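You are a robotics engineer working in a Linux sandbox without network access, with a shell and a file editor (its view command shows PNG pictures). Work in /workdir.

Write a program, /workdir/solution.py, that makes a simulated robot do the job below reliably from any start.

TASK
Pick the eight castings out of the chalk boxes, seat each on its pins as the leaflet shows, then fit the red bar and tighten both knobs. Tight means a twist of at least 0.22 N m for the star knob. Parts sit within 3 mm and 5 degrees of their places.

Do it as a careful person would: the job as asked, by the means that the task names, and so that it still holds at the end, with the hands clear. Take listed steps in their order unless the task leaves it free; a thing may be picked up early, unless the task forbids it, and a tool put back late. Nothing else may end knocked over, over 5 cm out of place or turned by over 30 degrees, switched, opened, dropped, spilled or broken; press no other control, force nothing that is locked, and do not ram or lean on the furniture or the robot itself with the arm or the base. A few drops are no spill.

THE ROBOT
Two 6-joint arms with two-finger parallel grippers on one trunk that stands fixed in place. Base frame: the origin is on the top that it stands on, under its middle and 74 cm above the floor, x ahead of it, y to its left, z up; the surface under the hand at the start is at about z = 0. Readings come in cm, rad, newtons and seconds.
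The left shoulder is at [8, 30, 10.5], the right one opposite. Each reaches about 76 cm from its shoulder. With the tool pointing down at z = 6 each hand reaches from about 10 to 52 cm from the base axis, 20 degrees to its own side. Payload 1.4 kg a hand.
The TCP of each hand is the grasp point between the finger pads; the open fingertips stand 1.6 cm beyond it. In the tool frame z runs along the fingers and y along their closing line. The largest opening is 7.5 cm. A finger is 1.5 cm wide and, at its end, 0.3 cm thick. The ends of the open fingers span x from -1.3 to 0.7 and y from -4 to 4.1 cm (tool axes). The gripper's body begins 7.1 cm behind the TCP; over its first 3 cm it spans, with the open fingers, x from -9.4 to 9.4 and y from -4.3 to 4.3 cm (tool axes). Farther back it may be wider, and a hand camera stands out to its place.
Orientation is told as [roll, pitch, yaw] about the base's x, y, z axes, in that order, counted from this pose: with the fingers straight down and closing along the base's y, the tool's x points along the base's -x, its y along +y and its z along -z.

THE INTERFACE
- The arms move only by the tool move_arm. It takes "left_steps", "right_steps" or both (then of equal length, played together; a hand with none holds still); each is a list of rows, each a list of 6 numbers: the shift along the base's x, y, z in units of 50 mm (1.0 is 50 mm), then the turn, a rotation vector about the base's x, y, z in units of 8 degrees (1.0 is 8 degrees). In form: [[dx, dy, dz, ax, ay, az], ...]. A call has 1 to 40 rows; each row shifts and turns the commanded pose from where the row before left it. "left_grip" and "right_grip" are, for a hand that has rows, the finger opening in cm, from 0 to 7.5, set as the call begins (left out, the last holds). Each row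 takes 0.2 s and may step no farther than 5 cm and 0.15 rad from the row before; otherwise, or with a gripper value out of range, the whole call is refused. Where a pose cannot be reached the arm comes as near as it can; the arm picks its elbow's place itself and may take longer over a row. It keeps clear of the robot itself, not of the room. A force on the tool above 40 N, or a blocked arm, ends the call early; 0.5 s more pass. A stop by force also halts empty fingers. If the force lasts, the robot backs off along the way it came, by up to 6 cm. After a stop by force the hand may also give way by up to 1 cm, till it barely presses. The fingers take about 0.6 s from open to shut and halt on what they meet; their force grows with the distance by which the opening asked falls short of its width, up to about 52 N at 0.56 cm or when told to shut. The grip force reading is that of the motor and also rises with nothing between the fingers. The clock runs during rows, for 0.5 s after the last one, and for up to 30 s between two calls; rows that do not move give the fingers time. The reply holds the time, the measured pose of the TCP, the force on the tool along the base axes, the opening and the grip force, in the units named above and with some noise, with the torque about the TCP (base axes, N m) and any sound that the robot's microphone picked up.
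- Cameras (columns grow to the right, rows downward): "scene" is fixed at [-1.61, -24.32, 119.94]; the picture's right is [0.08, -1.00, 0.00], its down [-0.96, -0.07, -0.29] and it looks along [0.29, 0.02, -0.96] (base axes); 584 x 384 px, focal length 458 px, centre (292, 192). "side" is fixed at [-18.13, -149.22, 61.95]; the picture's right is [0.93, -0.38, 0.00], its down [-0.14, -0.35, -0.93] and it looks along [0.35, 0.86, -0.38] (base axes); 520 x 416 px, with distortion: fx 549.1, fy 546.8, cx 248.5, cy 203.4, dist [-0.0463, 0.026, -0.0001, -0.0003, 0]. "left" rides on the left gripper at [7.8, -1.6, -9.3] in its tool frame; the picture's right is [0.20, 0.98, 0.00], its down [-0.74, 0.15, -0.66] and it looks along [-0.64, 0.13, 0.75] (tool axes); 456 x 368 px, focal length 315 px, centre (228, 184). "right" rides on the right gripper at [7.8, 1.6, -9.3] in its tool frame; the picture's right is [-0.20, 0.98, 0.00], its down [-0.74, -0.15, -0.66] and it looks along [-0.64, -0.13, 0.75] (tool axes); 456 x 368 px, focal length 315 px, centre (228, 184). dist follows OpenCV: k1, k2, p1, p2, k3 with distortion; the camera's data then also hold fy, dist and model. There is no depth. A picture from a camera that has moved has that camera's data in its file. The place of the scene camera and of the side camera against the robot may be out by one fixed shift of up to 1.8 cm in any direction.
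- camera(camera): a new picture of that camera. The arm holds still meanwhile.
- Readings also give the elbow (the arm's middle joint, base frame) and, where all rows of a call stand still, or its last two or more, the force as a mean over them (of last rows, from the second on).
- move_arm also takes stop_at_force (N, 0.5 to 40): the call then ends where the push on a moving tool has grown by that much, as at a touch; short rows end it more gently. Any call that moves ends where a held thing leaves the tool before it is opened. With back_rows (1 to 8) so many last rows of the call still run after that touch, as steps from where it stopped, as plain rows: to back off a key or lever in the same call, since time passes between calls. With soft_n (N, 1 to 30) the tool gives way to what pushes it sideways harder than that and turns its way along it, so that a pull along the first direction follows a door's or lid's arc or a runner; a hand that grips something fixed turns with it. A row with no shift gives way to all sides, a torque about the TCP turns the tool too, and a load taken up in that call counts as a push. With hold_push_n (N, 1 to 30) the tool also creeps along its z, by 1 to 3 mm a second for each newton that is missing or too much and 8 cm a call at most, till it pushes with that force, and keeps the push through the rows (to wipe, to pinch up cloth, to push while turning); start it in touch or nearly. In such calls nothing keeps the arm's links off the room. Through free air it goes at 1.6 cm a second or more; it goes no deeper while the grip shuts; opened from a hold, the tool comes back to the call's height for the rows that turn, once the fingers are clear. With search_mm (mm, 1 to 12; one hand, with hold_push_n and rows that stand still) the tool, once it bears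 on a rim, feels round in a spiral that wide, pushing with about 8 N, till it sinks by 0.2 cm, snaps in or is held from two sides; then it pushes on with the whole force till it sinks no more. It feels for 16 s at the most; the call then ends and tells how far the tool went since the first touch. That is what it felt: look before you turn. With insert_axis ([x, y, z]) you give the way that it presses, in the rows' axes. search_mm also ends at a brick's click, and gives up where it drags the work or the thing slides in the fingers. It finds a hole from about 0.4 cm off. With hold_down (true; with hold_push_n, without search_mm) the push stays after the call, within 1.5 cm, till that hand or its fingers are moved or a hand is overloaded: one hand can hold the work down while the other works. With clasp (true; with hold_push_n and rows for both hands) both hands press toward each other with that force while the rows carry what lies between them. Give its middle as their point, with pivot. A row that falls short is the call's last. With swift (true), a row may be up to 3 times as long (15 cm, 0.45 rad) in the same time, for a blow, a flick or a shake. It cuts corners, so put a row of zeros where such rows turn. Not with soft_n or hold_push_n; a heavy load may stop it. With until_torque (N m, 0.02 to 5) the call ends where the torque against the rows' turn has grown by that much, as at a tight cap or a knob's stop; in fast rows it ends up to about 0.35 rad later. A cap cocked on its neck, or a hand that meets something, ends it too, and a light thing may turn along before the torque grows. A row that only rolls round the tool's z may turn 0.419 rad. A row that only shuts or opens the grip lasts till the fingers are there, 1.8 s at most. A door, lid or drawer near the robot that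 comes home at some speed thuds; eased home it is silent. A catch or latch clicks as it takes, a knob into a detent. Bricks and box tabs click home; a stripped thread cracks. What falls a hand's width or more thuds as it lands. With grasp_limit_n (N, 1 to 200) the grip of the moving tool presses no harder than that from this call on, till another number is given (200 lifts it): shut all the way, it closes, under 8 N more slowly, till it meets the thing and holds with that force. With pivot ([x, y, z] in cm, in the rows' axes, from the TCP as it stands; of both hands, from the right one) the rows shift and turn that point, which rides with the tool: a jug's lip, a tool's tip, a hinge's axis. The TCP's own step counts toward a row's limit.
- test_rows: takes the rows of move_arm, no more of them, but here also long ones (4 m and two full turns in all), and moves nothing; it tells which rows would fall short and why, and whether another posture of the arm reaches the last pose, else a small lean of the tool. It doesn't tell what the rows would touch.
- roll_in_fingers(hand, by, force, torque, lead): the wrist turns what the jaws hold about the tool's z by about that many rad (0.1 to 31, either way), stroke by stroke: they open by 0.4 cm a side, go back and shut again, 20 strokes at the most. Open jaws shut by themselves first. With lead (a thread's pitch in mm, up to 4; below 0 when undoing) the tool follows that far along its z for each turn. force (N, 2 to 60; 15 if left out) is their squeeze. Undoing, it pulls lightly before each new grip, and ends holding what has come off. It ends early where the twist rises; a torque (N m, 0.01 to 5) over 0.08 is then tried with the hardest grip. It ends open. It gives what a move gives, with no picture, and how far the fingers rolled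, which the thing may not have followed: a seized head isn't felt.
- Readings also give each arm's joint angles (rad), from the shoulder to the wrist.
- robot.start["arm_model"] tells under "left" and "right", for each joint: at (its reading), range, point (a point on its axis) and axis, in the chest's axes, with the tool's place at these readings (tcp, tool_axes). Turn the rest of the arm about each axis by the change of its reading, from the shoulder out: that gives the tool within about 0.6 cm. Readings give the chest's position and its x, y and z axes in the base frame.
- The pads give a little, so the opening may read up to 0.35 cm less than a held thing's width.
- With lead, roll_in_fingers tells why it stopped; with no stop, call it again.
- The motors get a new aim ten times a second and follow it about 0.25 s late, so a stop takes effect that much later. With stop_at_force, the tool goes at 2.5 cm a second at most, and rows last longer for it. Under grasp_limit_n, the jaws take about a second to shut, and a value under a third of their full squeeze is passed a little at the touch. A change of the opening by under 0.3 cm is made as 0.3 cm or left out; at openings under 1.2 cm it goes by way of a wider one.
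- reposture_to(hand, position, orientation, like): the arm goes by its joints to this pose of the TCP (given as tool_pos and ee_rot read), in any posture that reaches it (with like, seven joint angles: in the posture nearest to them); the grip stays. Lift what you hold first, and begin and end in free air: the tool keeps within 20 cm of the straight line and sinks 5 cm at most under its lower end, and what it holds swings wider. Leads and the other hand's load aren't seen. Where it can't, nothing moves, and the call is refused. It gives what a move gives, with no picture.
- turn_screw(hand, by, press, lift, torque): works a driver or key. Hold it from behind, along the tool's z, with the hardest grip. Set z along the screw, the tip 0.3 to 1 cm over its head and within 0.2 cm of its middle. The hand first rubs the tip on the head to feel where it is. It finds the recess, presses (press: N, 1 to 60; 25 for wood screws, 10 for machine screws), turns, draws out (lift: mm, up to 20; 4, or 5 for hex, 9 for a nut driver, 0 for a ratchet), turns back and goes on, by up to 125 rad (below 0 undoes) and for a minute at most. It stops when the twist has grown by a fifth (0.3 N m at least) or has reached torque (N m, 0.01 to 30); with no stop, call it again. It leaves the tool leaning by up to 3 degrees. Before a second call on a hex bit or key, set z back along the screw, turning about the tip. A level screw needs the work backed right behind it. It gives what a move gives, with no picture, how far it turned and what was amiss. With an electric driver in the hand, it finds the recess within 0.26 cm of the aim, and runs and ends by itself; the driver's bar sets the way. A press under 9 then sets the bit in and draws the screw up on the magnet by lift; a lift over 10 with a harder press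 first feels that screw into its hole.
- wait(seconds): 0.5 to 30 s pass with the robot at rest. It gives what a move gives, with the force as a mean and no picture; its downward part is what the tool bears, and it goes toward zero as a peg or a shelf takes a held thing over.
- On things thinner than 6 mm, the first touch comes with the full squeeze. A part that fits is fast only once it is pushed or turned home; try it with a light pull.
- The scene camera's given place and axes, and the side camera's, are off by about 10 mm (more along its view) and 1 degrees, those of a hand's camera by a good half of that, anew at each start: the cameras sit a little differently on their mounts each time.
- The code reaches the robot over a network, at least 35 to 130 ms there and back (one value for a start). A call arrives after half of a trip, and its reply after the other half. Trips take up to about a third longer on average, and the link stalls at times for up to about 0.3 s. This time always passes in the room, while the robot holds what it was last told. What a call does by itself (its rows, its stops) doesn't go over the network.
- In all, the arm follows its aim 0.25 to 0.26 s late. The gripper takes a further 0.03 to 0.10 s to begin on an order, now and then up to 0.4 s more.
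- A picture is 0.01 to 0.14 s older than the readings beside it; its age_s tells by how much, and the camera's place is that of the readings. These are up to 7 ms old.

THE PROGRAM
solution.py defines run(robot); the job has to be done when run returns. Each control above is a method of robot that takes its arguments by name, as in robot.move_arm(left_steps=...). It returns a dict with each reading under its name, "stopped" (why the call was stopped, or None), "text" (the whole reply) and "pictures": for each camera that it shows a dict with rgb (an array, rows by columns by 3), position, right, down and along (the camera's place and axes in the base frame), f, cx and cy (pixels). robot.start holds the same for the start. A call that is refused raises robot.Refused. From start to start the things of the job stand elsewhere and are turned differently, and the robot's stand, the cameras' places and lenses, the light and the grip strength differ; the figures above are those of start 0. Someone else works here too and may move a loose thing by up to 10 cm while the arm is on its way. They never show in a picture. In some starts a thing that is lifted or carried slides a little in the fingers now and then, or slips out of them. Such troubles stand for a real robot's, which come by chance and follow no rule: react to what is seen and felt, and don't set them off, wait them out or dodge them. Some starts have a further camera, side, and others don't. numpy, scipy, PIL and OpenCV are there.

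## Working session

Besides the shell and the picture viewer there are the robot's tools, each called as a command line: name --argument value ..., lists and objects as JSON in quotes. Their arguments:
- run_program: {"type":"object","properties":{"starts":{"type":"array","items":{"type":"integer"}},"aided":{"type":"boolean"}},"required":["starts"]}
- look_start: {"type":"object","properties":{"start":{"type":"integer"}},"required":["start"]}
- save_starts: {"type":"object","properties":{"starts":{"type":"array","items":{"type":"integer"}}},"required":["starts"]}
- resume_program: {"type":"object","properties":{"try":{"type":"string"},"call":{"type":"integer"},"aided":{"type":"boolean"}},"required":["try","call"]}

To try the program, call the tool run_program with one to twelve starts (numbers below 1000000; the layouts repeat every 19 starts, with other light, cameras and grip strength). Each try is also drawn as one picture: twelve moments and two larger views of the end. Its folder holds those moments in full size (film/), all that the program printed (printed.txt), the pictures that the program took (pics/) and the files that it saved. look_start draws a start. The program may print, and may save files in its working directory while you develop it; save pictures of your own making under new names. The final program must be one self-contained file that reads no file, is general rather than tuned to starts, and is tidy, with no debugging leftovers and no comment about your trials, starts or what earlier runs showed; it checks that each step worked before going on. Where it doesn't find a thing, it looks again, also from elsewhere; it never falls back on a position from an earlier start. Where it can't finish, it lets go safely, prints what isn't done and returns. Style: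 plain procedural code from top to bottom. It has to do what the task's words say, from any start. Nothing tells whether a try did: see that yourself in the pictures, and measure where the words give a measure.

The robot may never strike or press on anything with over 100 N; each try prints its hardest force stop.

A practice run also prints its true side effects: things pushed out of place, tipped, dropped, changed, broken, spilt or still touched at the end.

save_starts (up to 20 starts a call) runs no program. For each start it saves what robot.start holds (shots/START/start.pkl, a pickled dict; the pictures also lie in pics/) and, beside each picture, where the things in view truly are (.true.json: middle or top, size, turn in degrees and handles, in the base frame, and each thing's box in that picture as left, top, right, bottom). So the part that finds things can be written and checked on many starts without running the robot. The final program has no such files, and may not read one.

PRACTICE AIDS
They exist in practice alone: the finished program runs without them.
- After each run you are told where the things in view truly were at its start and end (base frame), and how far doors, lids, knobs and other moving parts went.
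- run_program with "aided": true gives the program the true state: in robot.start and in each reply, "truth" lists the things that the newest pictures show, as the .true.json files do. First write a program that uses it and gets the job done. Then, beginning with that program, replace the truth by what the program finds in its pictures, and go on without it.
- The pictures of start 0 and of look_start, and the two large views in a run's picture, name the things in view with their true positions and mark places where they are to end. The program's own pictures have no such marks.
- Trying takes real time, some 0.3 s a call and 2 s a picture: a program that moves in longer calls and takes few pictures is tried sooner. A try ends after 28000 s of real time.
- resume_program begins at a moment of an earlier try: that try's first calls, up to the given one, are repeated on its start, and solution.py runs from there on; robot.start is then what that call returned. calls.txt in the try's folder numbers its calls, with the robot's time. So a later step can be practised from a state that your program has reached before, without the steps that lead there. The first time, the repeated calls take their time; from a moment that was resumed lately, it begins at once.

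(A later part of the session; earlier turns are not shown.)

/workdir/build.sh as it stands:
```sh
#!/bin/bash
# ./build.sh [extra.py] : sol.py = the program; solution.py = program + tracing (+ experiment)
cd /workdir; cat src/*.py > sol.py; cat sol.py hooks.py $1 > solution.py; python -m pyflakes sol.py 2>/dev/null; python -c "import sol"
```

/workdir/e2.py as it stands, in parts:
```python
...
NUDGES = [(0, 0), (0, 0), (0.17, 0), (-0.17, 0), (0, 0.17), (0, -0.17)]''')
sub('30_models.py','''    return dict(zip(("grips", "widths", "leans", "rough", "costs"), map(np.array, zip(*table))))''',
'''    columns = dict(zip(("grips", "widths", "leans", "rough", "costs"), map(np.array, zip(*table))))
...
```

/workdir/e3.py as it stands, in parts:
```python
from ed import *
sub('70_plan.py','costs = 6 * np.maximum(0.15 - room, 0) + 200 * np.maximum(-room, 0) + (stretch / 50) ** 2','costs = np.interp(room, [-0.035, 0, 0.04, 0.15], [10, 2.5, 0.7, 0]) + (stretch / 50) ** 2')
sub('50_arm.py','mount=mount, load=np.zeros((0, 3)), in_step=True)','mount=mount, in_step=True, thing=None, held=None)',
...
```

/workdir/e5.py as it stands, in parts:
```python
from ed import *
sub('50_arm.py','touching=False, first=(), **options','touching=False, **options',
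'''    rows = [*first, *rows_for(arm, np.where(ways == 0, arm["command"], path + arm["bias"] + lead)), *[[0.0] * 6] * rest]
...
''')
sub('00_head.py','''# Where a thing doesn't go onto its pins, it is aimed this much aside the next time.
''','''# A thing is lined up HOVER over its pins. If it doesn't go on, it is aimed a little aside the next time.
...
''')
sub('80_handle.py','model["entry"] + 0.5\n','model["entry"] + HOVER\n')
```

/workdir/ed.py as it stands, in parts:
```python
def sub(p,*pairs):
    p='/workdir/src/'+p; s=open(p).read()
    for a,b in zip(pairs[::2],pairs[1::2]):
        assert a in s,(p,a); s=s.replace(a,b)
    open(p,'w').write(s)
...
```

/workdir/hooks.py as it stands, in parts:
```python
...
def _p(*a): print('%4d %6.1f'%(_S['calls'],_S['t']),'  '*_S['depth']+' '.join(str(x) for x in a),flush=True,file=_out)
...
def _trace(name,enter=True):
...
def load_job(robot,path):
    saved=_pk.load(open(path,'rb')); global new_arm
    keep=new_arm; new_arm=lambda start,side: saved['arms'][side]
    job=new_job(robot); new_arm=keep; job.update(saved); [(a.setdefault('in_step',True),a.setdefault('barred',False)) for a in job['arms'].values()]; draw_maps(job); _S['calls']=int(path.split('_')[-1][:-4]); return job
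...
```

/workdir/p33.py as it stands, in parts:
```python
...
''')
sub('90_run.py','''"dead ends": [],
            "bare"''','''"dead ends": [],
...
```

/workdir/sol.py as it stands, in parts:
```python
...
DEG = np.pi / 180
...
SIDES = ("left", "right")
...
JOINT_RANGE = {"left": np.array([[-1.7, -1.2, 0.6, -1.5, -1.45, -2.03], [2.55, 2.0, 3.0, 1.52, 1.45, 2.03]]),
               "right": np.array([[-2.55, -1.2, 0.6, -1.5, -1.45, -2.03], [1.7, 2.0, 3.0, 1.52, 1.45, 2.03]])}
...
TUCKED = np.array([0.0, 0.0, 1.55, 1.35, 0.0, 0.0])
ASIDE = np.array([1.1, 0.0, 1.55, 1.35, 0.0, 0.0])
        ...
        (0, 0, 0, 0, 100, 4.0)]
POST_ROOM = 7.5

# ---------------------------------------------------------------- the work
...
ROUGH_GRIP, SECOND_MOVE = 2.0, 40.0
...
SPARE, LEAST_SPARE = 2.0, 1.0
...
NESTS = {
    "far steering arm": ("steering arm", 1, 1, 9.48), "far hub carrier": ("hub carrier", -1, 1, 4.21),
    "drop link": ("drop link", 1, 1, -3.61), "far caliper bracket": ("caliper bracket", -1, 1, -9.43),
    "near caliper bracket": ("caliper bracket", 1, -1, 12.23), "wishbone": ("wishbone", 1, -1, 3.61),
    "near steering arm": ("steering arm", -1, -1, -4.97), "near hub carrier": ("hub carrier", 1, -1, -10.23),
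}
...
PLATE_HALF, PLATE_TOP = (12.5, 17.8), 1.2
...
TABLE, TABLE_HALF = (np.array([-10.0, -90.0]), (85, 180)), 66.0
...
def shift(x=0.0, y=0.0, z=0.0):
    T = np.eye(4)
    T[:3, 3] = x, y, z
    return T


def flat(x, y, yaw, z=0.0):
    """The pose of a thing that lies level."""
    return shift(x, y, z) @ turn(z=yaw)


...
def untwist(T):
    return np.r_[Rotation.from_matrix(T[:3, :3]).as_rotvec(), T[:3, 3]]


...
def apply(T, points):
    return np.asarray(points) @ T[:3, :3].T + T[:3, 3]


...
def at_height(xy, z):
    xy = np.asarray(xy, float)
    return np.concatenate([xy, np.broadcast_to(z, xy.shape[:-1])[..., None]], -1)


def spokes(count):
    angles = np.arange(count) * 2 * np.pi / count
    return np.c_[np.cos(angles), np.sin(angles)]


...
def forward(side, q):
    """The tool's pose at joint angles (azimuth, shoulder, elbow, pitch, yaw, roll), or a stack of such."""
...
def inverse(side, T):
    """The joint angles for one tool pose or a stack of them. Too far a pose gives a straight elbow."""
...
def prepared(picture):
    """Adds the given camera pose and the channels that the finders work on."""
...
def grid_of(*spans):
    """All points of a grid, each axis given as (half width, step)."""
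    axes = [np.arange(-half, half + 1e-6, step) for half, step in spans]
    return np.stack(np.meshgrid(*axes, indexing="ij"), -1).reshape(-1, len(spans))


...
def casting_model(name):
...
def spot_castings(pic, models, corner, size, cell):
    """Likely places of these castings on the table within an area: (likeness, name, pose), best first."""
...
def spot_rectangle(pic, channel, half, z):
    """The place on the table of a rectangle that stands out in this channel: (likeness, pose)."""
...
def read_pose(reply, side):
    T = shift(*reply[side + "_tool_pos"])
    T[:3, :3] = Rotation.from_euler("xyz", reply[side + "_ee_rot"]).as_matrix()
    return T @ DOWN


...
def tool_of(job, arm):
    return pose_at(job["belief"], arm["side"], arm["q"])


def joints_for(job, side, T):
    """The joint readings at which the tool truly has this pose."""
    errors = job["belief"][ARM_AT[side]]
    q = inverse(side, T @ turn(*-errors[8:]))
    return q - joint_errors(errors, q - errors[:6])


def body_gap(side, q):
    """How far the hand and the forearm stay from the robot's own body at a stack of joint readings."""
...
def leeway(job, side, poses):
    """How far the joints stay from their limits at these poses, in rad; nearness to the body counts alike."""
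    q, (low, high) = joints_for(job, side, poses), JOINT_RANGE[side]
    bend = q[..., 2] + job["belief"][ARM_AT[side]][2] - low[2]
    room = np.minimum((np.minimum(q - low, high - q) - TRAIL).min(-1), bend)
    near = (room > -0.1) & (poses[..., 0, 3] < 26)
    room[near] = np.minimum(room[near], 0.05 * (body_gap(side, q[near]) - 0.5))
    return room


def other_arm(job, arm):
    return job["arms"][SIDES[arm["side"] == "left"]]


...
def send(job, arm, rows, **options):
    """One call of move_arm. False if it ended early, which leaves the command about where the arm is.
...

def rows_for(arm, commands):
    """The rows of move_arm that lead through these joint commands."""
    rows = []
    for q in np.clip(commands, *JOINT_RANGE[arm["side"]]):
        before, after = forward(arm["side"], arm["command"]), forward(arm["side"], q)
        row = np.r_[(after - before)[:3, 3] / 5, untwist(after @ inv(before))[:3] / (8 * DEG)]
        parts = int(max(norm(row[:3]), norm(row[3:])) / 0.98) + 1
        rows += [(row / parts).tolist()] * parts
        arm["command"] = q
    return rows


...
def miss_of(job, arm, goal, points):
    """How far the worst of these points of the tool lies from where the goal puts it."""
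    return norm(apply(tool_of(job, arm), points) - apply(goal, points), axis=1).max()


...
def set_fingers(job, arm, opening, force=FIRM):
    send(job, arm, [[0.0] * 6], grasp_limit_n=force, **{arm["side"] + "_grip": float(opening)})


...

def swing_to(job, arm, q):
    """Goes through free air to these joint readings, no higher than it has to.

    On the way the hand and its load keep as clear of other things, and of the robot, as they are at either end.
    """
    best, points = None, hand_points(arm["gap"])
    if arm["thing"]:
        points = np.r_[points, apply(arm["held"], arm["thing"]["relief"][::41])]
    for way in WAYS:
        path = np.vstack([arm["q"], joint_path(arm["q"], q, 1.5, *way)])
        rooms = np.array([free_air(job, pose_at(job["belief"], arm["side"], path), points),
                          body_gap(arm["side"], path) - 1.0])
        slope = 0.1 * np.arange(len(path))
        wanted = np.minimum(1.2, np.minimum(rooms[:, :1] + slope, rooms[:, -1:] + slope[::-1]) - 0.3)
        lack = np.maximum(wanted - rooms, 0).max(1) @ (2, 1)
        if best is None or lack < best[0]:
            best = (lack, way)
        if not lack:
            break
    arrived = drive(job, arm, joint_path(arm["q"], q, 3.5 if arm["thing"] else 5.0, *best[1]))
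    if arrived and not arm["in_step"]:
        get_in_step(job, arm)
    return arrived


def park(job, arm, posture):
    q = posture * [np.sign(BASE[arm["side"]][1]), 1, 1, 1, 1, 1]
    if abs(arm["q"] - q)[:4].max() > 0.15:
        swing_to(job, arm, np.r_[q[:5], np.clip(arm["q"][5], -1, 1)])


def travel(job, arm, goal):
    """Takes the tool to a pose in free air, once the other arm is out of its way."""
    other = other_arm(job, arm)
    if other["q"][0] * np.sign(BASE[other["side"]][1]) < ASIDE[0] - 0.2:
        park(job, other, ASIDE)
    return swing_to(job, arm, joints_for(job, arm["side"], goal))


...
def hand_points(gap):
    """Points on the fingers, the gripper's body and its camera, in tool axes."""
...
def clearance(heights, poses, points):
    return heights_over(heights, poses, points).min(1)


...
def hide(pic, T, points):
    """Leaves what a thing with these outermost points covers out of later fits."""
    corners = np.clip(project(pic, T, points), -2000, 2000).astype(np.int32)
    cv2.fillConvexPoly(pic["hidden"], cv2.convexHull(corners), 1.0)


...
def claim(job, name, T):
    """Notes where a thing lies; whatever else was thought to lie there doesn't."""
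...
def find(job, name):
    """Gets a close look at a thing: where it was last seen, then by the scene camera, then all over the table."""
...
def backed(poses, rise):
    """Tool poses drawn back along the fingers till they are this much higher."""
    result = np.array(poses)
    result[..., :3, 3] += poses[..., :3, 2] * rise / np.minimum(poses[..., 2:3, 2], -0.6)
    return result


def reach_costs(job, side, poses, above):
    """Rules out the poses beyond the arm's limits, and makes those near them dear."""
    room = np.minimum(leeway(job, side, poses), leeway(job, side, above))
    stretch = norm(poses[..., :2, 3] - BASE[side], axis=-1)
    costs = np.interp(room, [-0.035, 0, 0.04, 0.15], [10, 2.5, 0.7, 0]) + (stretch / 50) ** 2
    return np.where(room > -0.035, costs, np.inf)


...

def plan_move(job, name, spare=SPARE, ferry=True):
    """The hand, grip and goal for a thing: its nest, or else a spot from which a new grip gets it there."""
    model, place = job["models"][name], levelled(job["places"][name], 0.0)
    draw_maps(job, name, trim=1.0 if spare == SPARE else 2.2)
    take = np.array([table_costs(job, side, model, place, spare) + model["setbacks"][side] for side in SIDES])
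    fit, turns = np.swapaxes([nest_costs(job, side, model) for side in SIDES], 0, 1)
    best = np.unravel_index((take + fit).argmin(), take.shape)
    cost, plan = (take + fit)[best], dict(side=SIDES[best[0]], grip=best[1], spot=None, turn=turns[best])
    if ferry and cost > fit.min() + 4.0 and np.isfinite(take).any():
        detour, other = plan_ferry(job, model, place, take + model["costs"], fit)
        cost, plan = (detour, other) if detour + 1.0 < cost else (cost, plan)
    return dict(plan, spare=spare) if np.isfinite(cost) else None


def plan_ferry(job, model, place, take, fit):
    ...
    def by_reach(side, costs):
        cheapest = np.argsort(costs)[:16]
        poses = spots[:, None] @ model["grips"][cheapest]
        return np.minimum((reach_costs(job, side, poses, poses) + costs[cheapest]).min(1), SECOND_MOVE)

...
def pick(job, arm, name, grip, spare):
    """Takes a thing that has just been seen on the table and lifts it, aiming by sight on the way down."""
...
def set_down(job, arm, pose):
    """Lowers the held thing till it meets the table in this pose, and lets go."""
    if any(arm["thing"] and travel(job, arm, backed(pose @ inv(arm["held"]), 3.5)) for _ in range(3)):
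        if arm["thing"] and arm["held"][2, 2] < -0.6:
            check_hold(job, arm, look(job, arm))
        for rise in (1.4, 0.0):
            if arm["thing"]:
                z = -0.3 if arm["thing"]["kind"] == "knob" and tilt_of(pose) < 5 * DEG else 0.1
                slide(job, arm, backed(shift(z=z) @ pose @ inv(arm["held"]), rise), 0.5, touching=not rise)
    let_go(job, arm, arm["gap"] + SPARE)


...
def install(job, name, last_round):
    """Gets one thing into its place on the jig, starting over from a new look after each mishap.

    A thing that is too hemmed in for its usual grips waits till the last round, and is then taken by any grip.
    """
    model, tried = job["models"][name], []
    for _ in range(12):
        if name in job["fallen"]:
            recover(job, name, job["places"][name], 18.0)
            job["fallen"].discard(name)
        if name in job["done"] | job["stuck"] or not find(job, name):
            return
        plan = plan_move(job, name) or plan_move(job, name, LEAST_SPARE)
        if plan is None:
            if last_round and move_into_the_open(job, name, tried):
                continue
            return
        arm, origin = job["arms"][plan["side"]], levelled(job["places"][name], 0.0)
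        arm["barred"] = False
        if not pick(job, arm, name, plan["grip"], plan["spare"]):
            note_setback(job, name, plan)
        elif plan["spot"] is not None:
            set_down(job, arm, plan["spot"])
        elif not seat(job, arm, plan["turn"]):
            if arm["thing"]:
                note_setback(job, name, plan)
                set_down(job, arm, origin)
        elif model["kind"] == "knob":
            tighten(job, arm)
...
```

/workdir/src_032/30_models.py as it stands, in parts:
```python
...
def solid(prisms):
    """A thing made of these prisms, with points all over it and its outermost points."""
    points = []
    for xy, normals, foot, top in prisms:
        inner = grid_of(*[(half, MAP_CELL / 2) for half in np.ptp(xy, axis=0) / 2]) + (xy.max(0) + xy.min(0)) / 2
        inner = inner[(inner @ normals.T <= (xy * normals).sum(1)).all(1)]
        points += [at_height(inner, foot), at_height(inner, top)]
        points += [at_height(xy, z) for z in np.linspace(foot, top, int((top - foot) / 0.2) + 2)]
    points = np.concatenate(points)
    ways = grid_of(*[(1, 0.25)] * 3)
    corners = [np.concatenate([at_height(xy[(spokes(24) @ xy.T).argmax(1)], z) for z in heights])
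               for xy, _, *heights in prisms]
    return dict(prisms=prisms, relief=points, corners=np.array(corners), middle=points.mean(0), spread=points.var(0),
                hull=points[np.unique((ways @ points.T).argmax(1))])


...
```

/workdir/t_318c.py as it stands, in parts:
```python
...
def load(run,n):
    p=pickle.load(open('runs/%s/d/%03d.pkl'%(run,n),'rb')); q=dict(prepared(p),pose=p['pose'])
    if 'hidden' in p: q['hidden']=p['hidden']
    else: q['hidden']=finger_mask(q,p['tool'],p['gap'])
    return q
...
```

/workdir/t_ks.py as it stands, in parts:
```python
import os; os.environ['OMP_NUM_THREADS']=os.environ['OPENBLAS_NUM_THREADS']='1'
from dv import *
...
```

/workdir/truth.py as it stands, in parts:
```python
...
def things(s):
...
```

```bash
cd /workdir; cat > p34.py <<'E'
from ed import *
sub('50_arm.py','''def rows_for(arm, commands):
    """The rows of move_arm that lead through these joint commands."""
    rows = []
    for q in np.clip(commands, *JOINT_RANGE[arm["side"]]):
        before, after = forward(arm["side"], arm["command"]), forward(arm["side"], q)
        row = np.r_[(after - before)[:3, 3] / 5, untwist(after @ inv(before))[:3] / (8 * DEG)]
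''','''def row_between(side, start, goal):
    before, after = forward(side, start), forward(side, goal)
    return np.r_[(after - before)[:3, 3] / 5, untwist(after @ inv(before))[:3] / (8 * DEG)]


def accepts(job, arm, rows):
    """Whether the arm says that these rows keep it clear of the robot."""
    try:
        return "would meet" not in job["robot"].test_rows(**{arm["side"] + "_steps": rows})["text"]
    except job["robot"].Refused:
        return False


def reaches(job, arm, poses):
    """Whether the arm would swing to the first of these tool poses and go on through the others."""
    goals = np.clip(joints_for(job, arm["side"], np.array(poses)), *JOINT_RANGE[arm["side"]])
    path = np.vstack([np.linspace(arm["command"], goals[0], 9), goals[1:]])
    return accepts(job, arm, [row_between(arm["side"], *pair).tolist() for pair in zip(path, path[1:])])


def rows_for(arm, commands):
    """The rows of move_arm that lead through these joint commands."""
    rows = []
    for q in np.clip(commands, *JOINT_RANGE[arm["side"]]):
        row = row_between(arm["side"], arm["command"], q)
''','''def swing_to(job, arm, q):
    """Goes through free air to these joint readings, no higher than it has to.

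    On the way the hand and its load keep as clear of other things, and of the robot, as they are at either end.
    """
    best, points = None, hand_points(arm["gap"])
    if arm["thing"]:
        points = np.r_[points, apply(arm["held"], arm["thing"]["relief"][::41])]
''','''def work_free(job, arm, points):
    """Takes a hand that was halted close to the robot up and away from it, by a step that the arm accepts."""
    steps = at_height(np.r_[[(0, 0)], 1.5 * spokes(8), 3.5 * spokes(8)], 3.0)
    poses = np.array([[shift(*share * step) for step in steps] for share in (0.5, 1.0)]) @ tool_of(job, arm)
    gains = np.minimum(body_gap(arm["side"], joints_for(job, arm["side"], poses[1])), 3.0) - 0.3 * norm(steps, axis=1)
    gains += 4 * np.minimum(clearance(job["close map"], poses[0], points), 0.5)
    for step in steps[np.argsort(-gains)]:
        rows = [[*(step / 20).tolist(), 0.0, 0.0, 0.0]] * 4
        if accepts(job, arm, rows):
            send(job, arm, rows + [[0.0] * 6] * 2)
            arm["command"] = arm["q"].copy()
            return


def swing_to(job, arm, q):
    """Goes through free air to these joint readings, no higher than it has to.

    On the way the hand and its load keep as clear of other things, and of the robot, as they are at either end.
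    """
    best, points = None, hand_points(arm["gap"])
    if arm["thing"]:
        points = np.r_[points, apply(arm["held"], arm["thing"]["relief"][::41])]
    if not arm["in_step"] and body_gap(arm["side"], arm["q"][None])[0] < 3.0:
        work_free(job, arm, points)
''')
sub('70_plan.py','''def plan_move(job, name, spare=SPARE, ferry=True):
    """The hand, grip and goal for a thing: its nest, or else a spot from which a new grip gets it there."""
''','''def refusal_costs(job, arm, model, place, costs):
    """Asks the arm which of the grips with a finite cost it would reach past the robot. A narrow pass is dear."""
    extra, candidates = np.zeros(len(costs)), np.flatnonzero(np.isfinite(costs))
    if len(candidates):
        park(job, other_arm(job, arm), ASIDE)
        park(job, arm, TUCKED)
    for k in sorted(candidates, key=lambda k: model["widths"][k]):
        if abs(arm["gap"] - model["widths"][k] - LEAST_SPARE) > 0.3:
            set_fingers(job, arm, model["widths"][k] + LEAST_SPARE)
        down = [backed(place @ model["grips"][k], rise) for rise in (10, 7.5, 4.5, 3, 1.5, 0)]
        around = [shift(*0.6 * way) @ pose for pose in (down[-1], down[2]) for way in spokes(4)]
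        extra[k] = np.inf if not reaches(job, arm, down) else 0.0 if reaches(job, arm, down + around) else 8.0
    return extra


def plan_move(job, name, spare=SPARE, ferry=True, ask=False):
    """The hand, grip and goal for a thing: its nest, or else a spot from which a new grip gets it there."""
''','''    fit, turns = np.swapaxes(''','''    if ask:
        take += [refusal_costs(job, job["arms"][side], model, place, costs) for side, costs in zip(SIDES, take)]
    fit, turns = np.swapaxes(''',
'''reach_costs(job, side, poses, poses) + costs[cheapest]).min(1), SECOND_MOVE)''',
'''reach_costs(job, side, poses, backed(poses, 4.0)) + costs[cheapest]).min(1), SECOND_MOVE)''')
sub('80_handle.py','''    if any(arm["thing"] and travel(job, arm, backed(pose @ inv(arm["held"]), 3.5)) for _ in range(3)):
        if arm["thing"] and''','''    above = backed(pose @ inv(arm["held"]), 3.5)
    if any(arm["thing"] and (travel(job, arm, above) or miss_of(job, arm, above, np.eye(3)) < 2.0) for _ in range(3)):
        if arm["thing"] and''')
sub('90_run.py','''    A thing that is too hemmed in for its usual grips waits till the last round, and is then taken by any grip.
    """
    model, tried = job["models"][name], []
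''','''    Once an arm has refused a grip close to the robot, both are asked beforehand. A thing that is too
    hemmed in for its usual grips waits till the last round, and is then taken by any grip.
    """
    model, tried, cramped = job["models"][name], [], False
''','''        plan = plan_move(job, name) or plan_move(job, name, LEAST_SPARE)
''','''        plan = (None if cramped else plan_move(job, name)) or plan_move(job, name, LEAST_SPARE, ask=cramped)
''','''        if not pick(job, arm, name, plan["grip"], plan["spare"]):
            note_setback''','''        picked = pick(job, arm, name, plan["grip"], plan["spare"])
        cramped = not picked and (cramped or arm["barred"]) and origin[0, 3] < NEAR_ROBOT
        if not picked:
            note_setback''')
sub('50_arm.py','(poses[..., 0, 3] < 26)','(poses[..., 0, 3] < NEAR_ROBOT)')
sub('00_head.py','POST_ROOM = 7.5\n','# The forearm keeps POST_ROOM from the post; beyond an x of NEAR_ROBOT the hand is clear of all of it.\nPOST_ROOM, NEAR_ROBOT = 7.5, 26.0\n')
E
python p34.py; ./build.sh; awk 'length>120' sol.py
```

```text
(no output)
```

```bash
cd /workdir; ls runs/032_start300/d/job_* | tr '\n' ' '; cat > x8.py <<'E'
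for _n in ('work_free','refusal_costs'): _trace(_n)
_rc=refusal_costs
def refusal_costs(job,arm,model,place,costs):
    r=_rc(job,arm,model,place,costs); ok=np.flatnonzero(np.isfinite(r+costs)); _p('asked',arm['side'],np.isfinite(costs).sum(),[(int(k),round(float(costs[k]),1),float(r[k])) for k in ok]); return r
def experiment(robot):
    import glob
    if robot.start['time_s']<500:
        job=load_job(robot,'/workdir/runs/032_start292/d/job_149.pkl'); name='far hub carrier'
    else:
        job=load_job(robot,max(glob.glob('/workdir/runs/032_start300/d/job_4[0-5]*.pkl'))); name='right knob'
        for s,a in job['arms'].items():
            a['q']=inverse(s,read_pose(robot.start,s)); a['command']=a['q'].copy(); a['in_step']=False; a['gap']=robot.start[s+'_finger_gap']
        claim(job,name,flat(31.2,-30.17,-15*DEG)); job['arms']['right']['barred']=True
        _p(find(job,name)); print('found'); return
    install(job,name,False); print('done',sorted(job['done']))
E
./build.sh x8.py
```

```text
runs/032_start300/d/job_107.pkl runs/032_start300/d/job_156.pkl runs/032_start300/d/job_183.pkl runs/032_start300/d/job_206.pkl runs/032_start300/d/job_256.pkl runs/032_start300/d/job_26.pkl runs/032_start300/d/job_298.pkl runs/032_start300/d/job_348.pkl runs/032_start300/d/job_440.pkl runs/032_start300/d/job_51.pkl runs/032_start300/d/job_638.pkl runs/032_start300/d/job_76.pkl 
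```

resume_program --try "032_start292" --call 149

```text
start 292: the program ran to its end; ended at 599 s after 259 calls; force stops 0; side effects: none; picture: runs/034_start292/film.png
truly, at the start (base frame, cm): left-hand steering arm middle [41.1, -43.8, 1.0], turned 86.0 degrees; right-hand hub carrier middle [14.1, 14.7, 1.0], turned 118.0 degrees; drop link middle [29.8, 32.1, 1.0], turned -53.0 degrees; right-hand caliper bracket middle [23.6, -15.0, 1.0], turned 78.0 degrees; left-hand caliper bracket middle [45.0, 30.5, 1.0], turned 106.0 degrees; wishbone middle [21.7, -35.4, 1.0], turned 70.0 degrees; right-hand steering arm middle [20.7, 48.6, 1.0], turned -165.0 degrees; left-hand hub carrier middle [53.2, -26.6, 1.0], turned 3.0 degrees; keeper bar middle [47.7, 1.4, 1.2], turned -89.0 degrees; star knob middle [48.5, 38.9, 1.4], turned 92.0 degrees; star knob middle [41.2, -21.0, 1.4], turned 118.0 degrees; pin jig leaflet middle [66.4, 11.3, 13.3], turned -92.0 degrees; tape measure middle [68.5, -51.0, 3.3], turned -60.0 degrees; calculator middle [66.5, 61.0, 1.0], turned -102.0 degrees
truly, at the end (base frame, cm): left-hand steering arm middle [37.6, 15.8, 2.8], turned -90.0 degrees; right-hand hub carrier middle [37.6, 8.6, 2.8], turned -90.0 degrees; drop link middle [29.8, 32.1, 1.0], turned -53.0 degrees; right-hand caliper bracket middle [23.6, -15.0, 1.0], turned 78.0 degrees; left-hand caliper bracket middle [45.0, 30.5, 1.0], turned 106.0 degrees; wishbone middle [21.7, -35.4, 1.0], turned 70.0 degrees; right-hand steering arm middle [20.7, 48.6, 1.0], turned -165.0 degrees; left-hand hub carrier middle [53.2, -26.6, 1.0], turned 3.0 degrees; keeper bar middle [47.7, 1.4, 1.2], turned -89.0 degrees; star knob middle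 [48.5, 38.9, 1.4], turned 92.0 degrees; star knob middle [41.2, -21.0, 1.4], turned 118.0 degrees; pin jig leaflet middle [66.4, 11.3, 13.3], turned -92.0 degrees
done ['far hub carrier', 'far steering arm']
```

```bash
cd /workdir; grep -v -E "match |jig n|hold " runs/034_start292/log.txt | cut -c1-250 | head -120
```

```text
 149    0.0 CHECKPOINT install far hub carrier False
 149    0.0 find  far hub carrier
 149    0.0   plan far hub carrier <6.91 15.45 0.02 yaw -151.6 tilt 0.0> {side=left grip=4 spot=None turn=0.00 spare=2.00} lean 8 cost 0.0
 150  425.9   drive l 21 err [-0.4   0.05 -0.43] dq [-1.98  1.2   0.49 -0.58  0.41  2.14] F [0.4, -2.3, 1.8] Mz -0.01 gap 7.5
 151  426.8   reposture_to
 153  427.6   look #1 <8.57 16.08 9.54 yaw -172.6 tilt 0.6>
 153  427.6   recognise   far hub carrier [ 6.91 15.45  1.52] 12
 153  427.6   => True
 153  427.6 => True
 154  427.6 scene #2
 154  427.6 plan far hub carrier <7.19 15.27 0.03 yaw -151.4 tilt 0.0> {side=left grip=4 spot=None turn=0.00 spare=2.00} lean 8 cost 0.0
 154  427.6 pick  left far hub carrier 4 2.00
 155  430.9   TEXT left hand out of reach, approached as far as the arm can: row 6 (row 6: the arm would meet the robot's body; short by 1.0 cm and 0.035 rad)
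 155  430.9   drive l 6 err [ 0.3  -0.92  1.41] dq [-0.98  0.77 -3.5   1.95  1.77 -1.01] F [-0.8, -2.0, 3.1] Mz -0.07 gap 7.5
 155  430.9 => False
 155  430.9 note_setback  far hub carrier {side=left grip=4 spot=None turn=0.00 spare=2.00}
 155  430.9 find  far hub carrier
 155  430.9   plan far hub carrier <7.19 15.27 0.03 yaw -151.4 tilt 0.0> {side=left grip=85 spot=None turn=0.00 spare=2.00} lean 16 cost 0.6
 155  430.9   work_free  left 
 156  430.9     test_rows
 158  435.3   drive l 6 err [-0.33 -0.1   0.79] dq [ 0.72 -0.15 -2.    1.53 -1.73  0.13] F [0.7, -1.4, 1.6] Mz 0.06 gap 7.5
 159  436.1   reposture_to
 161  436.9   look #3 <8.97 15.61 9.80 yaw 173.3 tilt 1.0>
 161  436.9   recognise   far hub carrier [ 7.19 15.27  1.53] 12
 161  436.9   => True
 161  436.9 => True
 161  436.9 refusal_costs  left far hub carrier <7.08 15.22 0.00 yaw -151.8 tilt 0.0> 
 162  445.4   drive l 18 err [ 0.2   0.21 -0.01] dq [ 0.    0.16  0.05 -0.46  0.72 -0.15] F [-3.0, -1.7, -2.6] Mz -0.02 gap 7.5
 163  446.4   fingers 5.2 gap 5.21 force 0.0
 164  446.4   test_rows
 165  446.4   test_rows
 166  446.4   test_rows
 167  446.4   test_rows
 168  446.4   test_rows
 169  446.4   test_rows
 170  446.4   test_rows
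 171  446.4   test_rows
 172  446.4   test_rows
 173  446.4   test_rows
 174  446.4   test_rows
 175  446.4   test_rows
 176  446.4   test_rows
 177  446.4   test_rows
 178  446.4   test_rows
 179  446.4   test_rows
 180  446.4   test_rows
 181  446.4   test_rows
 182  446.4   test_rows
 183  446.4   test_rows
 184  446.4   test_rows
 185  446.4   test_rows
 186  446.4   test_rows
 187  446.4   test_rows
 188  446.4   test_rows
 189  446.4   test_rows
 190  446.4   test_rows
 191  446.4   test_rows
 192  446.4   test_rows
 193  446.4   test_rows
 194  446.4   test_rows
 195  446.4   test_rows
 196  446.4   test_rows
 197  446.4   test_rows
 198  446.4   test_rows
 199  446.4   test_rows
 200  446.4   test_rows
 201  446.4   test_rows
 202  446.4   test_rows
 203  446.4   test_rows
 204  446.4   test_rows
 205  446.4   test_rows
 206  446.4   test_rows
 207  446.4   test_rows
 208  446.4   test_rows
 209  446.4   test_rows
 210  446.4   test_rows
 211  446.4   test_rows
 212  446.4   test_rows
 213  446.4   test_rows
 214  446.4   test_rows
 215  446.4   test_rows
 216  446.4   test_rows
 217  446.4   test_rows
 218  446.4   test_rows
 219  446.4   test_rows
 220  446.4   test_rows
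 221  446.4   test_rows
 221  446.4 => 
 221  446.4 asked left 51 [(90, 5.9, 0.0), (130, 3.3, 0.0), (131, 3.1, 8.0), (143, 6.8, 8.0), (170, 2.2, 0.0), (171, 2.5, 0.0), (172, 3.0, 8.0)]
 221  446.4 refusal_costs  right far hub carrier <7.08 15.22 0.00 yaw -151.8 tilt 0.0> 
 222  455.8   drive l 11 err [-0.32 -0.41  1.07] dq [ 0.09 -2.43  0.35 -0.32  0.36  1.78] F [-0.4, -3.4, -3.0] Mz 0.03 gap 5.21
 223  459.2   drive r 11 err [ 0.18  0.5  -0.46] dq [ 0.08  1.12 -0.41  0.39  1.6   0.14] F [-2.0, 0.0, -2.3] Mz 0.02 gap 7.48
 224  460.2   fingers 5.2 gap 5.19 force 0.0
 225  460.2   test_rows
 226  460.2   test_rows
 227  460.2   test_rows
 228  460.2   test_rows
 229  460.2   test_rows
 230  460.2   test_rows
 231  460.2   test_rows
 232  460.2   test_rows
 233  460.2   test_rows
 234  460.2   test_rows
 235  460.2   test_rows
 236  460.2   test_rows
 237  460.2   test_rows
 238  460.2   test_rows
 239  460.2   test_rows
 240  460.2   test_rows
 241  460.2   test_rows
 242  460.2   test_rows
 243  460.2   test_rows
 244  460.2   test_rows
 245  460.2   test_rows
 246  460.2   test_rows
 247  460.2   test_rows
 248  460.2   test_rows
 249  460.2   test_rows
 250  460.2   test_rows
 251  460.2   test_rows
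```

resume_program --try "032_start300" --call 467

```text
start 300: the program ran to its end; ended at 1005 s after 6 calls; force stops 0; side effects: none; picture: runs/035_start300/film.png
truly, at the start (base frame, cm): left-hand steering arm middle [41.1, -33.1, 1.0], turned 175.0 degrees; right-hand hub carrier middle [13.6, 14.5, 1.0], turned 129.0 degrees; drop link middle [56.2, 28.3, 1.0], turned -74.0 degrees; right-hand caliper bracket middle [21.4, -31.4, 1.0], turned 100.0 degrees; left-hand caliper bracket middle [40.8, 23.7, 1.0], turned 48.0 degrees; wishbone middle [25.0, -47.3, 1.0], turned 99.0 degrees; right-hand steering arm middle [27.7, 26.1, 1.0], turned -37.0 degrees; left-hand hub carrier middle [53.4, -47.8, 1.0], turned -72.0 degrees; keeper bar middle [50.2, -8.3, 1.2], turned 88.0 degrees; star knob middle [41.3, 14.3, 1.4], turned 39.0 degrees; star knob middle [62.5, -33.8, 1.4], turned 11.0 degrees; calculator middle [66.5, 51.0, 1.0], turned -102.0 degrees; pin jig leaflet middle [65.6, -8.0, 13.3], turned -88.0 degrees
truly, at the end (base frame, cm): left-hand steering arm middle [37.6, 5.8, 2.8], turned -90.0 degrees; right-hand hub carrier middle [37.6, -1.4, 2.8], turned -90.0 degrees; drop link middle [37.7, -8.6, 2.8], turned -90.0 degrees; right-hand caliper bracket middle [37.7, -15.8, 2.8], turned -90.0 degrees; left-hand caliper bracket middle [26.3, 5.8, 2.8], turned 90.0 degrees; wishbone middle [26.6, -1.4, 2.8], turned 90.0 degrees; right-hand steering arm middle [26.3, -8.6, 2.8], turned 90.0 degrees; left-hand hub carrier middle [26.4, -15.8, 2.8], turned 90.0 degrees; keeper bar middle [32.1, -4.9, 5.0], turned 90.0 degrees; star knob middle [32.0, 10.8, 6.0], turned 45.0 degrees; star knob middle [30.0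, -30.7, 1.4], turned -15.0 degrees; pin jig leaflet middle [65.6, -8.0, 13.3], turned -88.0 degrees
found
```

```bash
cd /workdir; cut -c1-220 runs/035_start300/log.txt | head -20; grep -v -E "match |jig n|hold |test_rows" runs/034_start292/log.txt | cut -c1-200 | sed -n '36,75p'
```

```text
 440    0.0 find  right knob
 440    0.0   plan right knob <31.20 -30.17 0.00 yaw -15.0 tilt 0.0> {side=right grip=203 spot=None turn=1.31 spare=2.00} lean 0 cost 0.1
 440    0.0   work_free  right 
 441    0.0     test_rows
 443 1003.1   drive r 17 err [ 0.55 -0.41  0.78] dq [ 0.02  2.29 -4.13  3.12 -1.24  0.27] F [-2.3, -0.2, -2.1] Mz 0.03 gap 7.48
 444 1003.9   reposture_to
 446 1004.7   look #1 <30.75 -28.44 9.75 yaw -74.8 tilt 2.6>
 446 1004.7   recognise   right knob [ 31.2  -30.17   1.5 ] 12
 446 1004.7     match right knob 0.98 seen 1.00 d [ -0.06   0.05 -12.56] [-0.46 -0.4   0.35]
 446 1004.7   => True
 446 1004.7 => True
 446 1004.7 True
 446 1004.7 END real 11 cpu 4
 257  460.2 asked right 17 [(53, 8.4, 8.0), (86, 8.8, 8.0), (91, 9.8, 8.0), (92, 7.4, 8.0), (93, 6.6, 8.0), (126, 9.0, 8.0), (131, 9.1, 0.0), (132, 7.1, 8.0), (133, 6.6, 8.0), (166, 8.6, 8.0), (167, 1
 258  460.2 scene #4
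 258  460.2 plan far hub carrier <7.08 15.22 0.04 yaw -151.8 tilt 0.0> {side=left grip=171 spot=<22.00 33.00 0.00 yaw -45.0 tilt 0.0> turn=0.00 spare=1.00} lean -16 cost 3.7
 258  460.2 pick  left far hub carrier 171 1.00
 259  464.7   fingers 5.3 gap 5.21 force 0.0
 260  468.2   drive r 11 err [-0.11  0.15  0.03] dq [ 0.15 -0.48  0.49 -0.25 -0.53 -0.99] F [1.4, 0.1, 1.1] Mz -0.04 gap 5.19
 261  474.2   drive l 24 err [-0.2   0.24 -0.39] dq [-0.51  0.32  0.79 -0.51  0.31  0.3 ] F [0.6, -0.2, 1.7] Mz -0.04 gap 5.21
 262  474.2   look #5 <8.48 13.97 5.64 yaw -27.0 tilt 16.4>
 263  476.2   drive l 3 err [-0.15  0.26 -0.26] dq [-0.5   0.39  0.45 -0.12  0.47  0.36] F [2.5, -2.6, 0.0] Mz -0.05 gap 5.21
 264  477.6   drive l 1 err [ 0.05 -0.12  0.01] dq [-0.    0.21 -0.24 -0.04 -0.03 -0.04] F [-1.1, -1.1, -1.9] Mz 0.02 gap 5.21
 265  477.6   look #6 <7.57 14.12 4.05 yaw -26.6 tilt 15.9>
 265  477.6   take  left far hub carrier <-0.10 1.14 2.04 yaw 125.0 tilt 16.0> 4.30 1.96
 266  479.1     TEXT left hand out of reach, approached as far as the arm can: row 4 (row 4: the arm would meet the robot's body; short by 0.6 cm and 0.0 rad)
 266  479.1     drive l 3 err [0.14 0.1  0.72] dq [ 0.44 -0.78 -1.05  2.06  0.08 -0.64] F [1.2, -0.3, 2.9] Mz -0.06 gap 5.21
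 267  481.1     drive l 4 err [-0.31 -0.05 -0.49] dq [-0.62  0.58  0.82 -1.12 -0.31  0.8 ] F [-0.3, -0.8, -2.4] Mz 0.03 gap 5.21
 267  481.1   => False
 267  481.1 => False
 267  481.1 note_setback  far hub carrier {side=left grip=171 spot=<22.00 33.00 0.00 yaw -45.0 tilt 0.0> turn=0.00 spare=1.00}
 267  481.1 find  far hub carrier
 267  481.1   plan far hub carrier <6.49 15.43 0.07 yaw -151.3 tilt 0.0> {side=left grip=125 spot=None turn=0.00 spare=2.00} lean 16 cost 1.2
 268  482.5   fingers 7.5 gap 7.5 force 0.1
 269  490.0   drive l 20 err [-0.33  0.24 -0.36] dq [-2.21 -0.02  0.97 -0.6   0.69  2.62] F [1.0, -1.4, 1.3] Mz 0.02 gap 7.5
 270  490.8   reposture_to
 272  491.6   look #7 <8.43 16.07 9.56 yaw 177.0 tilt 1.2>
 272  491.6   recognise   far hub carrier [ 6.49 15.43  1.57] 12
 272  491.6   => True
 272  491.6 => True
 272  491.6 refusal_costs  left far hub carrier <7.17 15.27 0.00 yaw -151.4 tilt 0.0> 
 273  497.2   drive l 18 err [0.01 0.48 0.4 ] dq [ 0.49 -0.05 -0.69  0.44  0.65 -0.56] F [-3.7, -0.6, -3.0] Mz -0.06 gap 7.5
 274  498.2   fingers 5.2 gap 5.21 force 0.0
 330  498.2 => 
 330  498.2 asked left 50 [(90, 7.0, 0.0), (130, 5.8, 0.0), (131, 6.3, 8.0), (170, 5.5, 0.0), (171, 6.5, 0.0), (172, 6.0, 8.0)]
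 330  498.2 refusal_costs  right far hub carrier <7.17 15.27 0.00 yaw -151.4 tilt 0.0> 
 331  507.4   drive l 11 err [-0.24 -0.51 -0.41] dq [ 0.14 -0.27  0.93  0.32 -0.14  1.65] F [0.5, -1.1, -0.1] Mz 0.06 gap 5.21
 332  510.8   drive r 11 err [ 0.16  0.41 -0.37] dq [ 0.1   0.93 -0.34  0.43  1.36  0.88] F [-1.7, -0.1, -3.0] Mz 0.04 gap 5.19
 361  510.8 => 
 361  510.8 asked right 16 [(86, 8.8, 8.0), (91, 9.9, 8.0), (92, 7.5, 8.0), (126, 8.9, 8.0), (131, 9.3, 0.0), (132, 7.2, 8.0), (133, 6.6, 8.0), (166, 8.5, 8.0), (167, 9.9, 8.0), (168, 18.0, 0.0), (171
 362  510.8 scene #8
 362  510.8 plan far hub carrier <7.17 15.27 0.03 yaw -151.4 tilt 0.0> {side=left grip=130 spot=<22.00 33.00 0.00 yaw -45.0 tilt 0.0> turn=0.00 spare=1.00} lean -24 cost 3.2
 362  510.8 pick  left far hub carrier 130 1.00
```

```bash
cd /workdir; python - <<'E'
from ed import *
sub('30_models.py','''    ways = grid_of(*[(1, 0.25)] * 3)
''','''    outermost = [(points @ way).argmax() for way in grid_of(*[(1, 0.25)] * 3)]
''','hull=points[np.unique((ways @ points.T).argmax(1))])','hull=points[np.unique(outermost)])')
E
./build.sh x8.py; sed -i 's/^plan_righting.*/job["places"]["wishbone"]=flat(44,-53,0)@turn(x=1.5); plan_righting(job,"right","wishbone",[]); rss("righting")\nps=[evidence(job,load("032_start318",n)|dict(side="right",q=job["arms"]["right"]["q"]),"wishbone",np.array([44,-53,2.])) for n in (75,76)]; rss("ev"); locate(job,job["models"]["wishbone"],ps,np.array([44,-53,2.])); rss("locate")/' t_mem.py; time python t_mem.py; cat t_sc2.py | head -30
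```

```text
start 10 MB now 10
import 91 MB now 91
jig_map 203 MB now 122
job 207 MB now 167
rect 207 MB now 170
survey 207 MB now 172
costs 207 MB now 172
ferry left knob 207 MB now 173
costs 207 MB now 173
ferry red bar 207 MB now 173
recognise 207 MB now 173
righting 207 MB now 173
ev 207 MB now 174
locate 315 MB now 206
from sol import *
import pickle,time,truth
from vis import save,grid
np.set_printoptions(precision=1,suppress=True,linewidth=170)
ims=[]
for s in range(19):
    d=pickle.load(open(f'shots/{s}/start.pkl','rb')); p=prepared(d['pictures']['scene']); t=time.time()
    a,J=spot_rectangle(p,'blue',PLATE_HALF,1.0); b,B=spot_rectangle(p,'red',BAR_HALF,1.2); K=spot_knobs(p,*TABLE,.2); L=spot_leaflet(p)
    T=truth.things(s); kn=[x['centre'][:2] for x in T if 'knob' in x['name']]
    print(s,round(time.time()-t,1),'jig %.2f'%a,J[:2,3],round(np.degrees(yaw_of(J))),'bar %.2f'%b,B[:2,3]-[x['centre'][:2] for x in T if 'bar' in x['name']][0],[(round(float(c),2),round(min(norm(k[:2,3]-x) for x in kn))) for c,k in K],None if L is None else L.ravel())
    im=p['rgb'].copy()
    if L is not None: cv2.line(im,*[tuple(int(v) for v in u) for u in project(p,np.eye(4),at_height(L,0.))],(255,0,255),2)
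    cv2.polylines(im,[project(p,J,at_height(np.array([[1,1],[1,-1],[-1,-1],[-1,1]])*PLATE_HALF,1.)).astype(np.int32)],True,(0,255,0))
    ims.append(im)
save('a',cv2.resize(grid(ims,4),None,fx=.8,fy=.8,interpolation=cv2.INTER_AREA))
real	0m11.772s
user	0m14.268s
sys	0m0.371s
```

```bash
cd /workdir; cat truth.py | head -20; cat > t_rec.py <<'E'
import os; os.environ['OMP_NUM_THREADS']='1'
from sol import *
import pickle,truth,sys
cv2.setNumThreads(1)
TN={'far steering arm':'left-hand steering arm','far hub carrier':'right-hand hub carrier','drop link':'drop link','far caliper bracket':'right-hand caliper bracket','near caliper bracket':'left-hand caliper bracket','wishbone':'wishbone','near steering arm':'right-hand steering arm','near hub carrier':'left-hand hub carrier'}
M=[casting_model(n) for n in NESTS]; R={}
for s in range(int(sys.argv[1]),19,2):
    d=pickle.load(open(f'shots/{s}/start.pkl','rb')); T={x['name']:np.array(x['centre'][:2]) for x in truth.things(s)}
    for v in ('old','hide','sharp'):
        p=prepared(d['pictures']['scene'])
        if v=='old': J=spot_rectangle(p,'blue',PLATE_HALF,1.2)[1]
        if v!='old': hide(p,J@shift(z=1.2),at_height(grid_of((1,2),(1,2))*np.subtract(PLATE_HALF,1.5),0.))
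        if v=='sharp': p['shade']=cv2.GaussianBlur(np.log(p['colour'].mean(2)+30),(0,0),0.4)
        sp=spot_castings(p,M,*TABLE,.2)
        for n in NESTS:
            if TN[n] in T: R.setdefault(v,[]).append(max([0]+[sc for sc,m,U in sp if m==n and norm(U[:2,3]-T[TN[n]])<5]))
        R.setdefault(v+'F',[]).append(sum(sc>.45 and min(norm(U[:2,3]-x) for x in T.values())>8 for sc,m,U in sp))
for v in ('old','hide','sharp'): a=np.array(R[v]); print(v,len(a),(a>.45).sum(),np.percentile(a,[10,25,50,75]).round(2),'false',sum(R[v+'F']))
E
time (python t_rec.py 0 & python t_rec.py 1; wait)
```

```text
import json,glob
def things(s):
    out=[]
    for c in ['scene','side','left','right']:
        try: t=json.load(open(f'shots/{s}/pics/000_{c}.true.json'))['things']
        except FileNotFoundError: continue
        for x in t:
            if not any(o['name']==x['name'] and o['centre']==x['centre'] for o in out): out.append(x)
    return out
old 72 67 [0.64 0.75 0.82 0.86] false 21
hide 72 68 [0.64 0.75 0.82 0.86] false 2
sharp 72 68 [0.68 0.79 0.82 0.86] false 0
old 80 64 [0.   0.58 0.77 0.87] false 35
hide 80 65 [0.   0.58 0.77 0.87] false 9
sharp 80 66 [0.   0.64 0.8  0.87] false 11
real	0m40.948s
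user	1m16.371s
sys	0m0.873s
```

```bash
cd /workdir; ./build.sh; awk 'length>120' sol.py; cp sol.py sol_v36.py; cp -r src src_036
```

```text
(no output)
```

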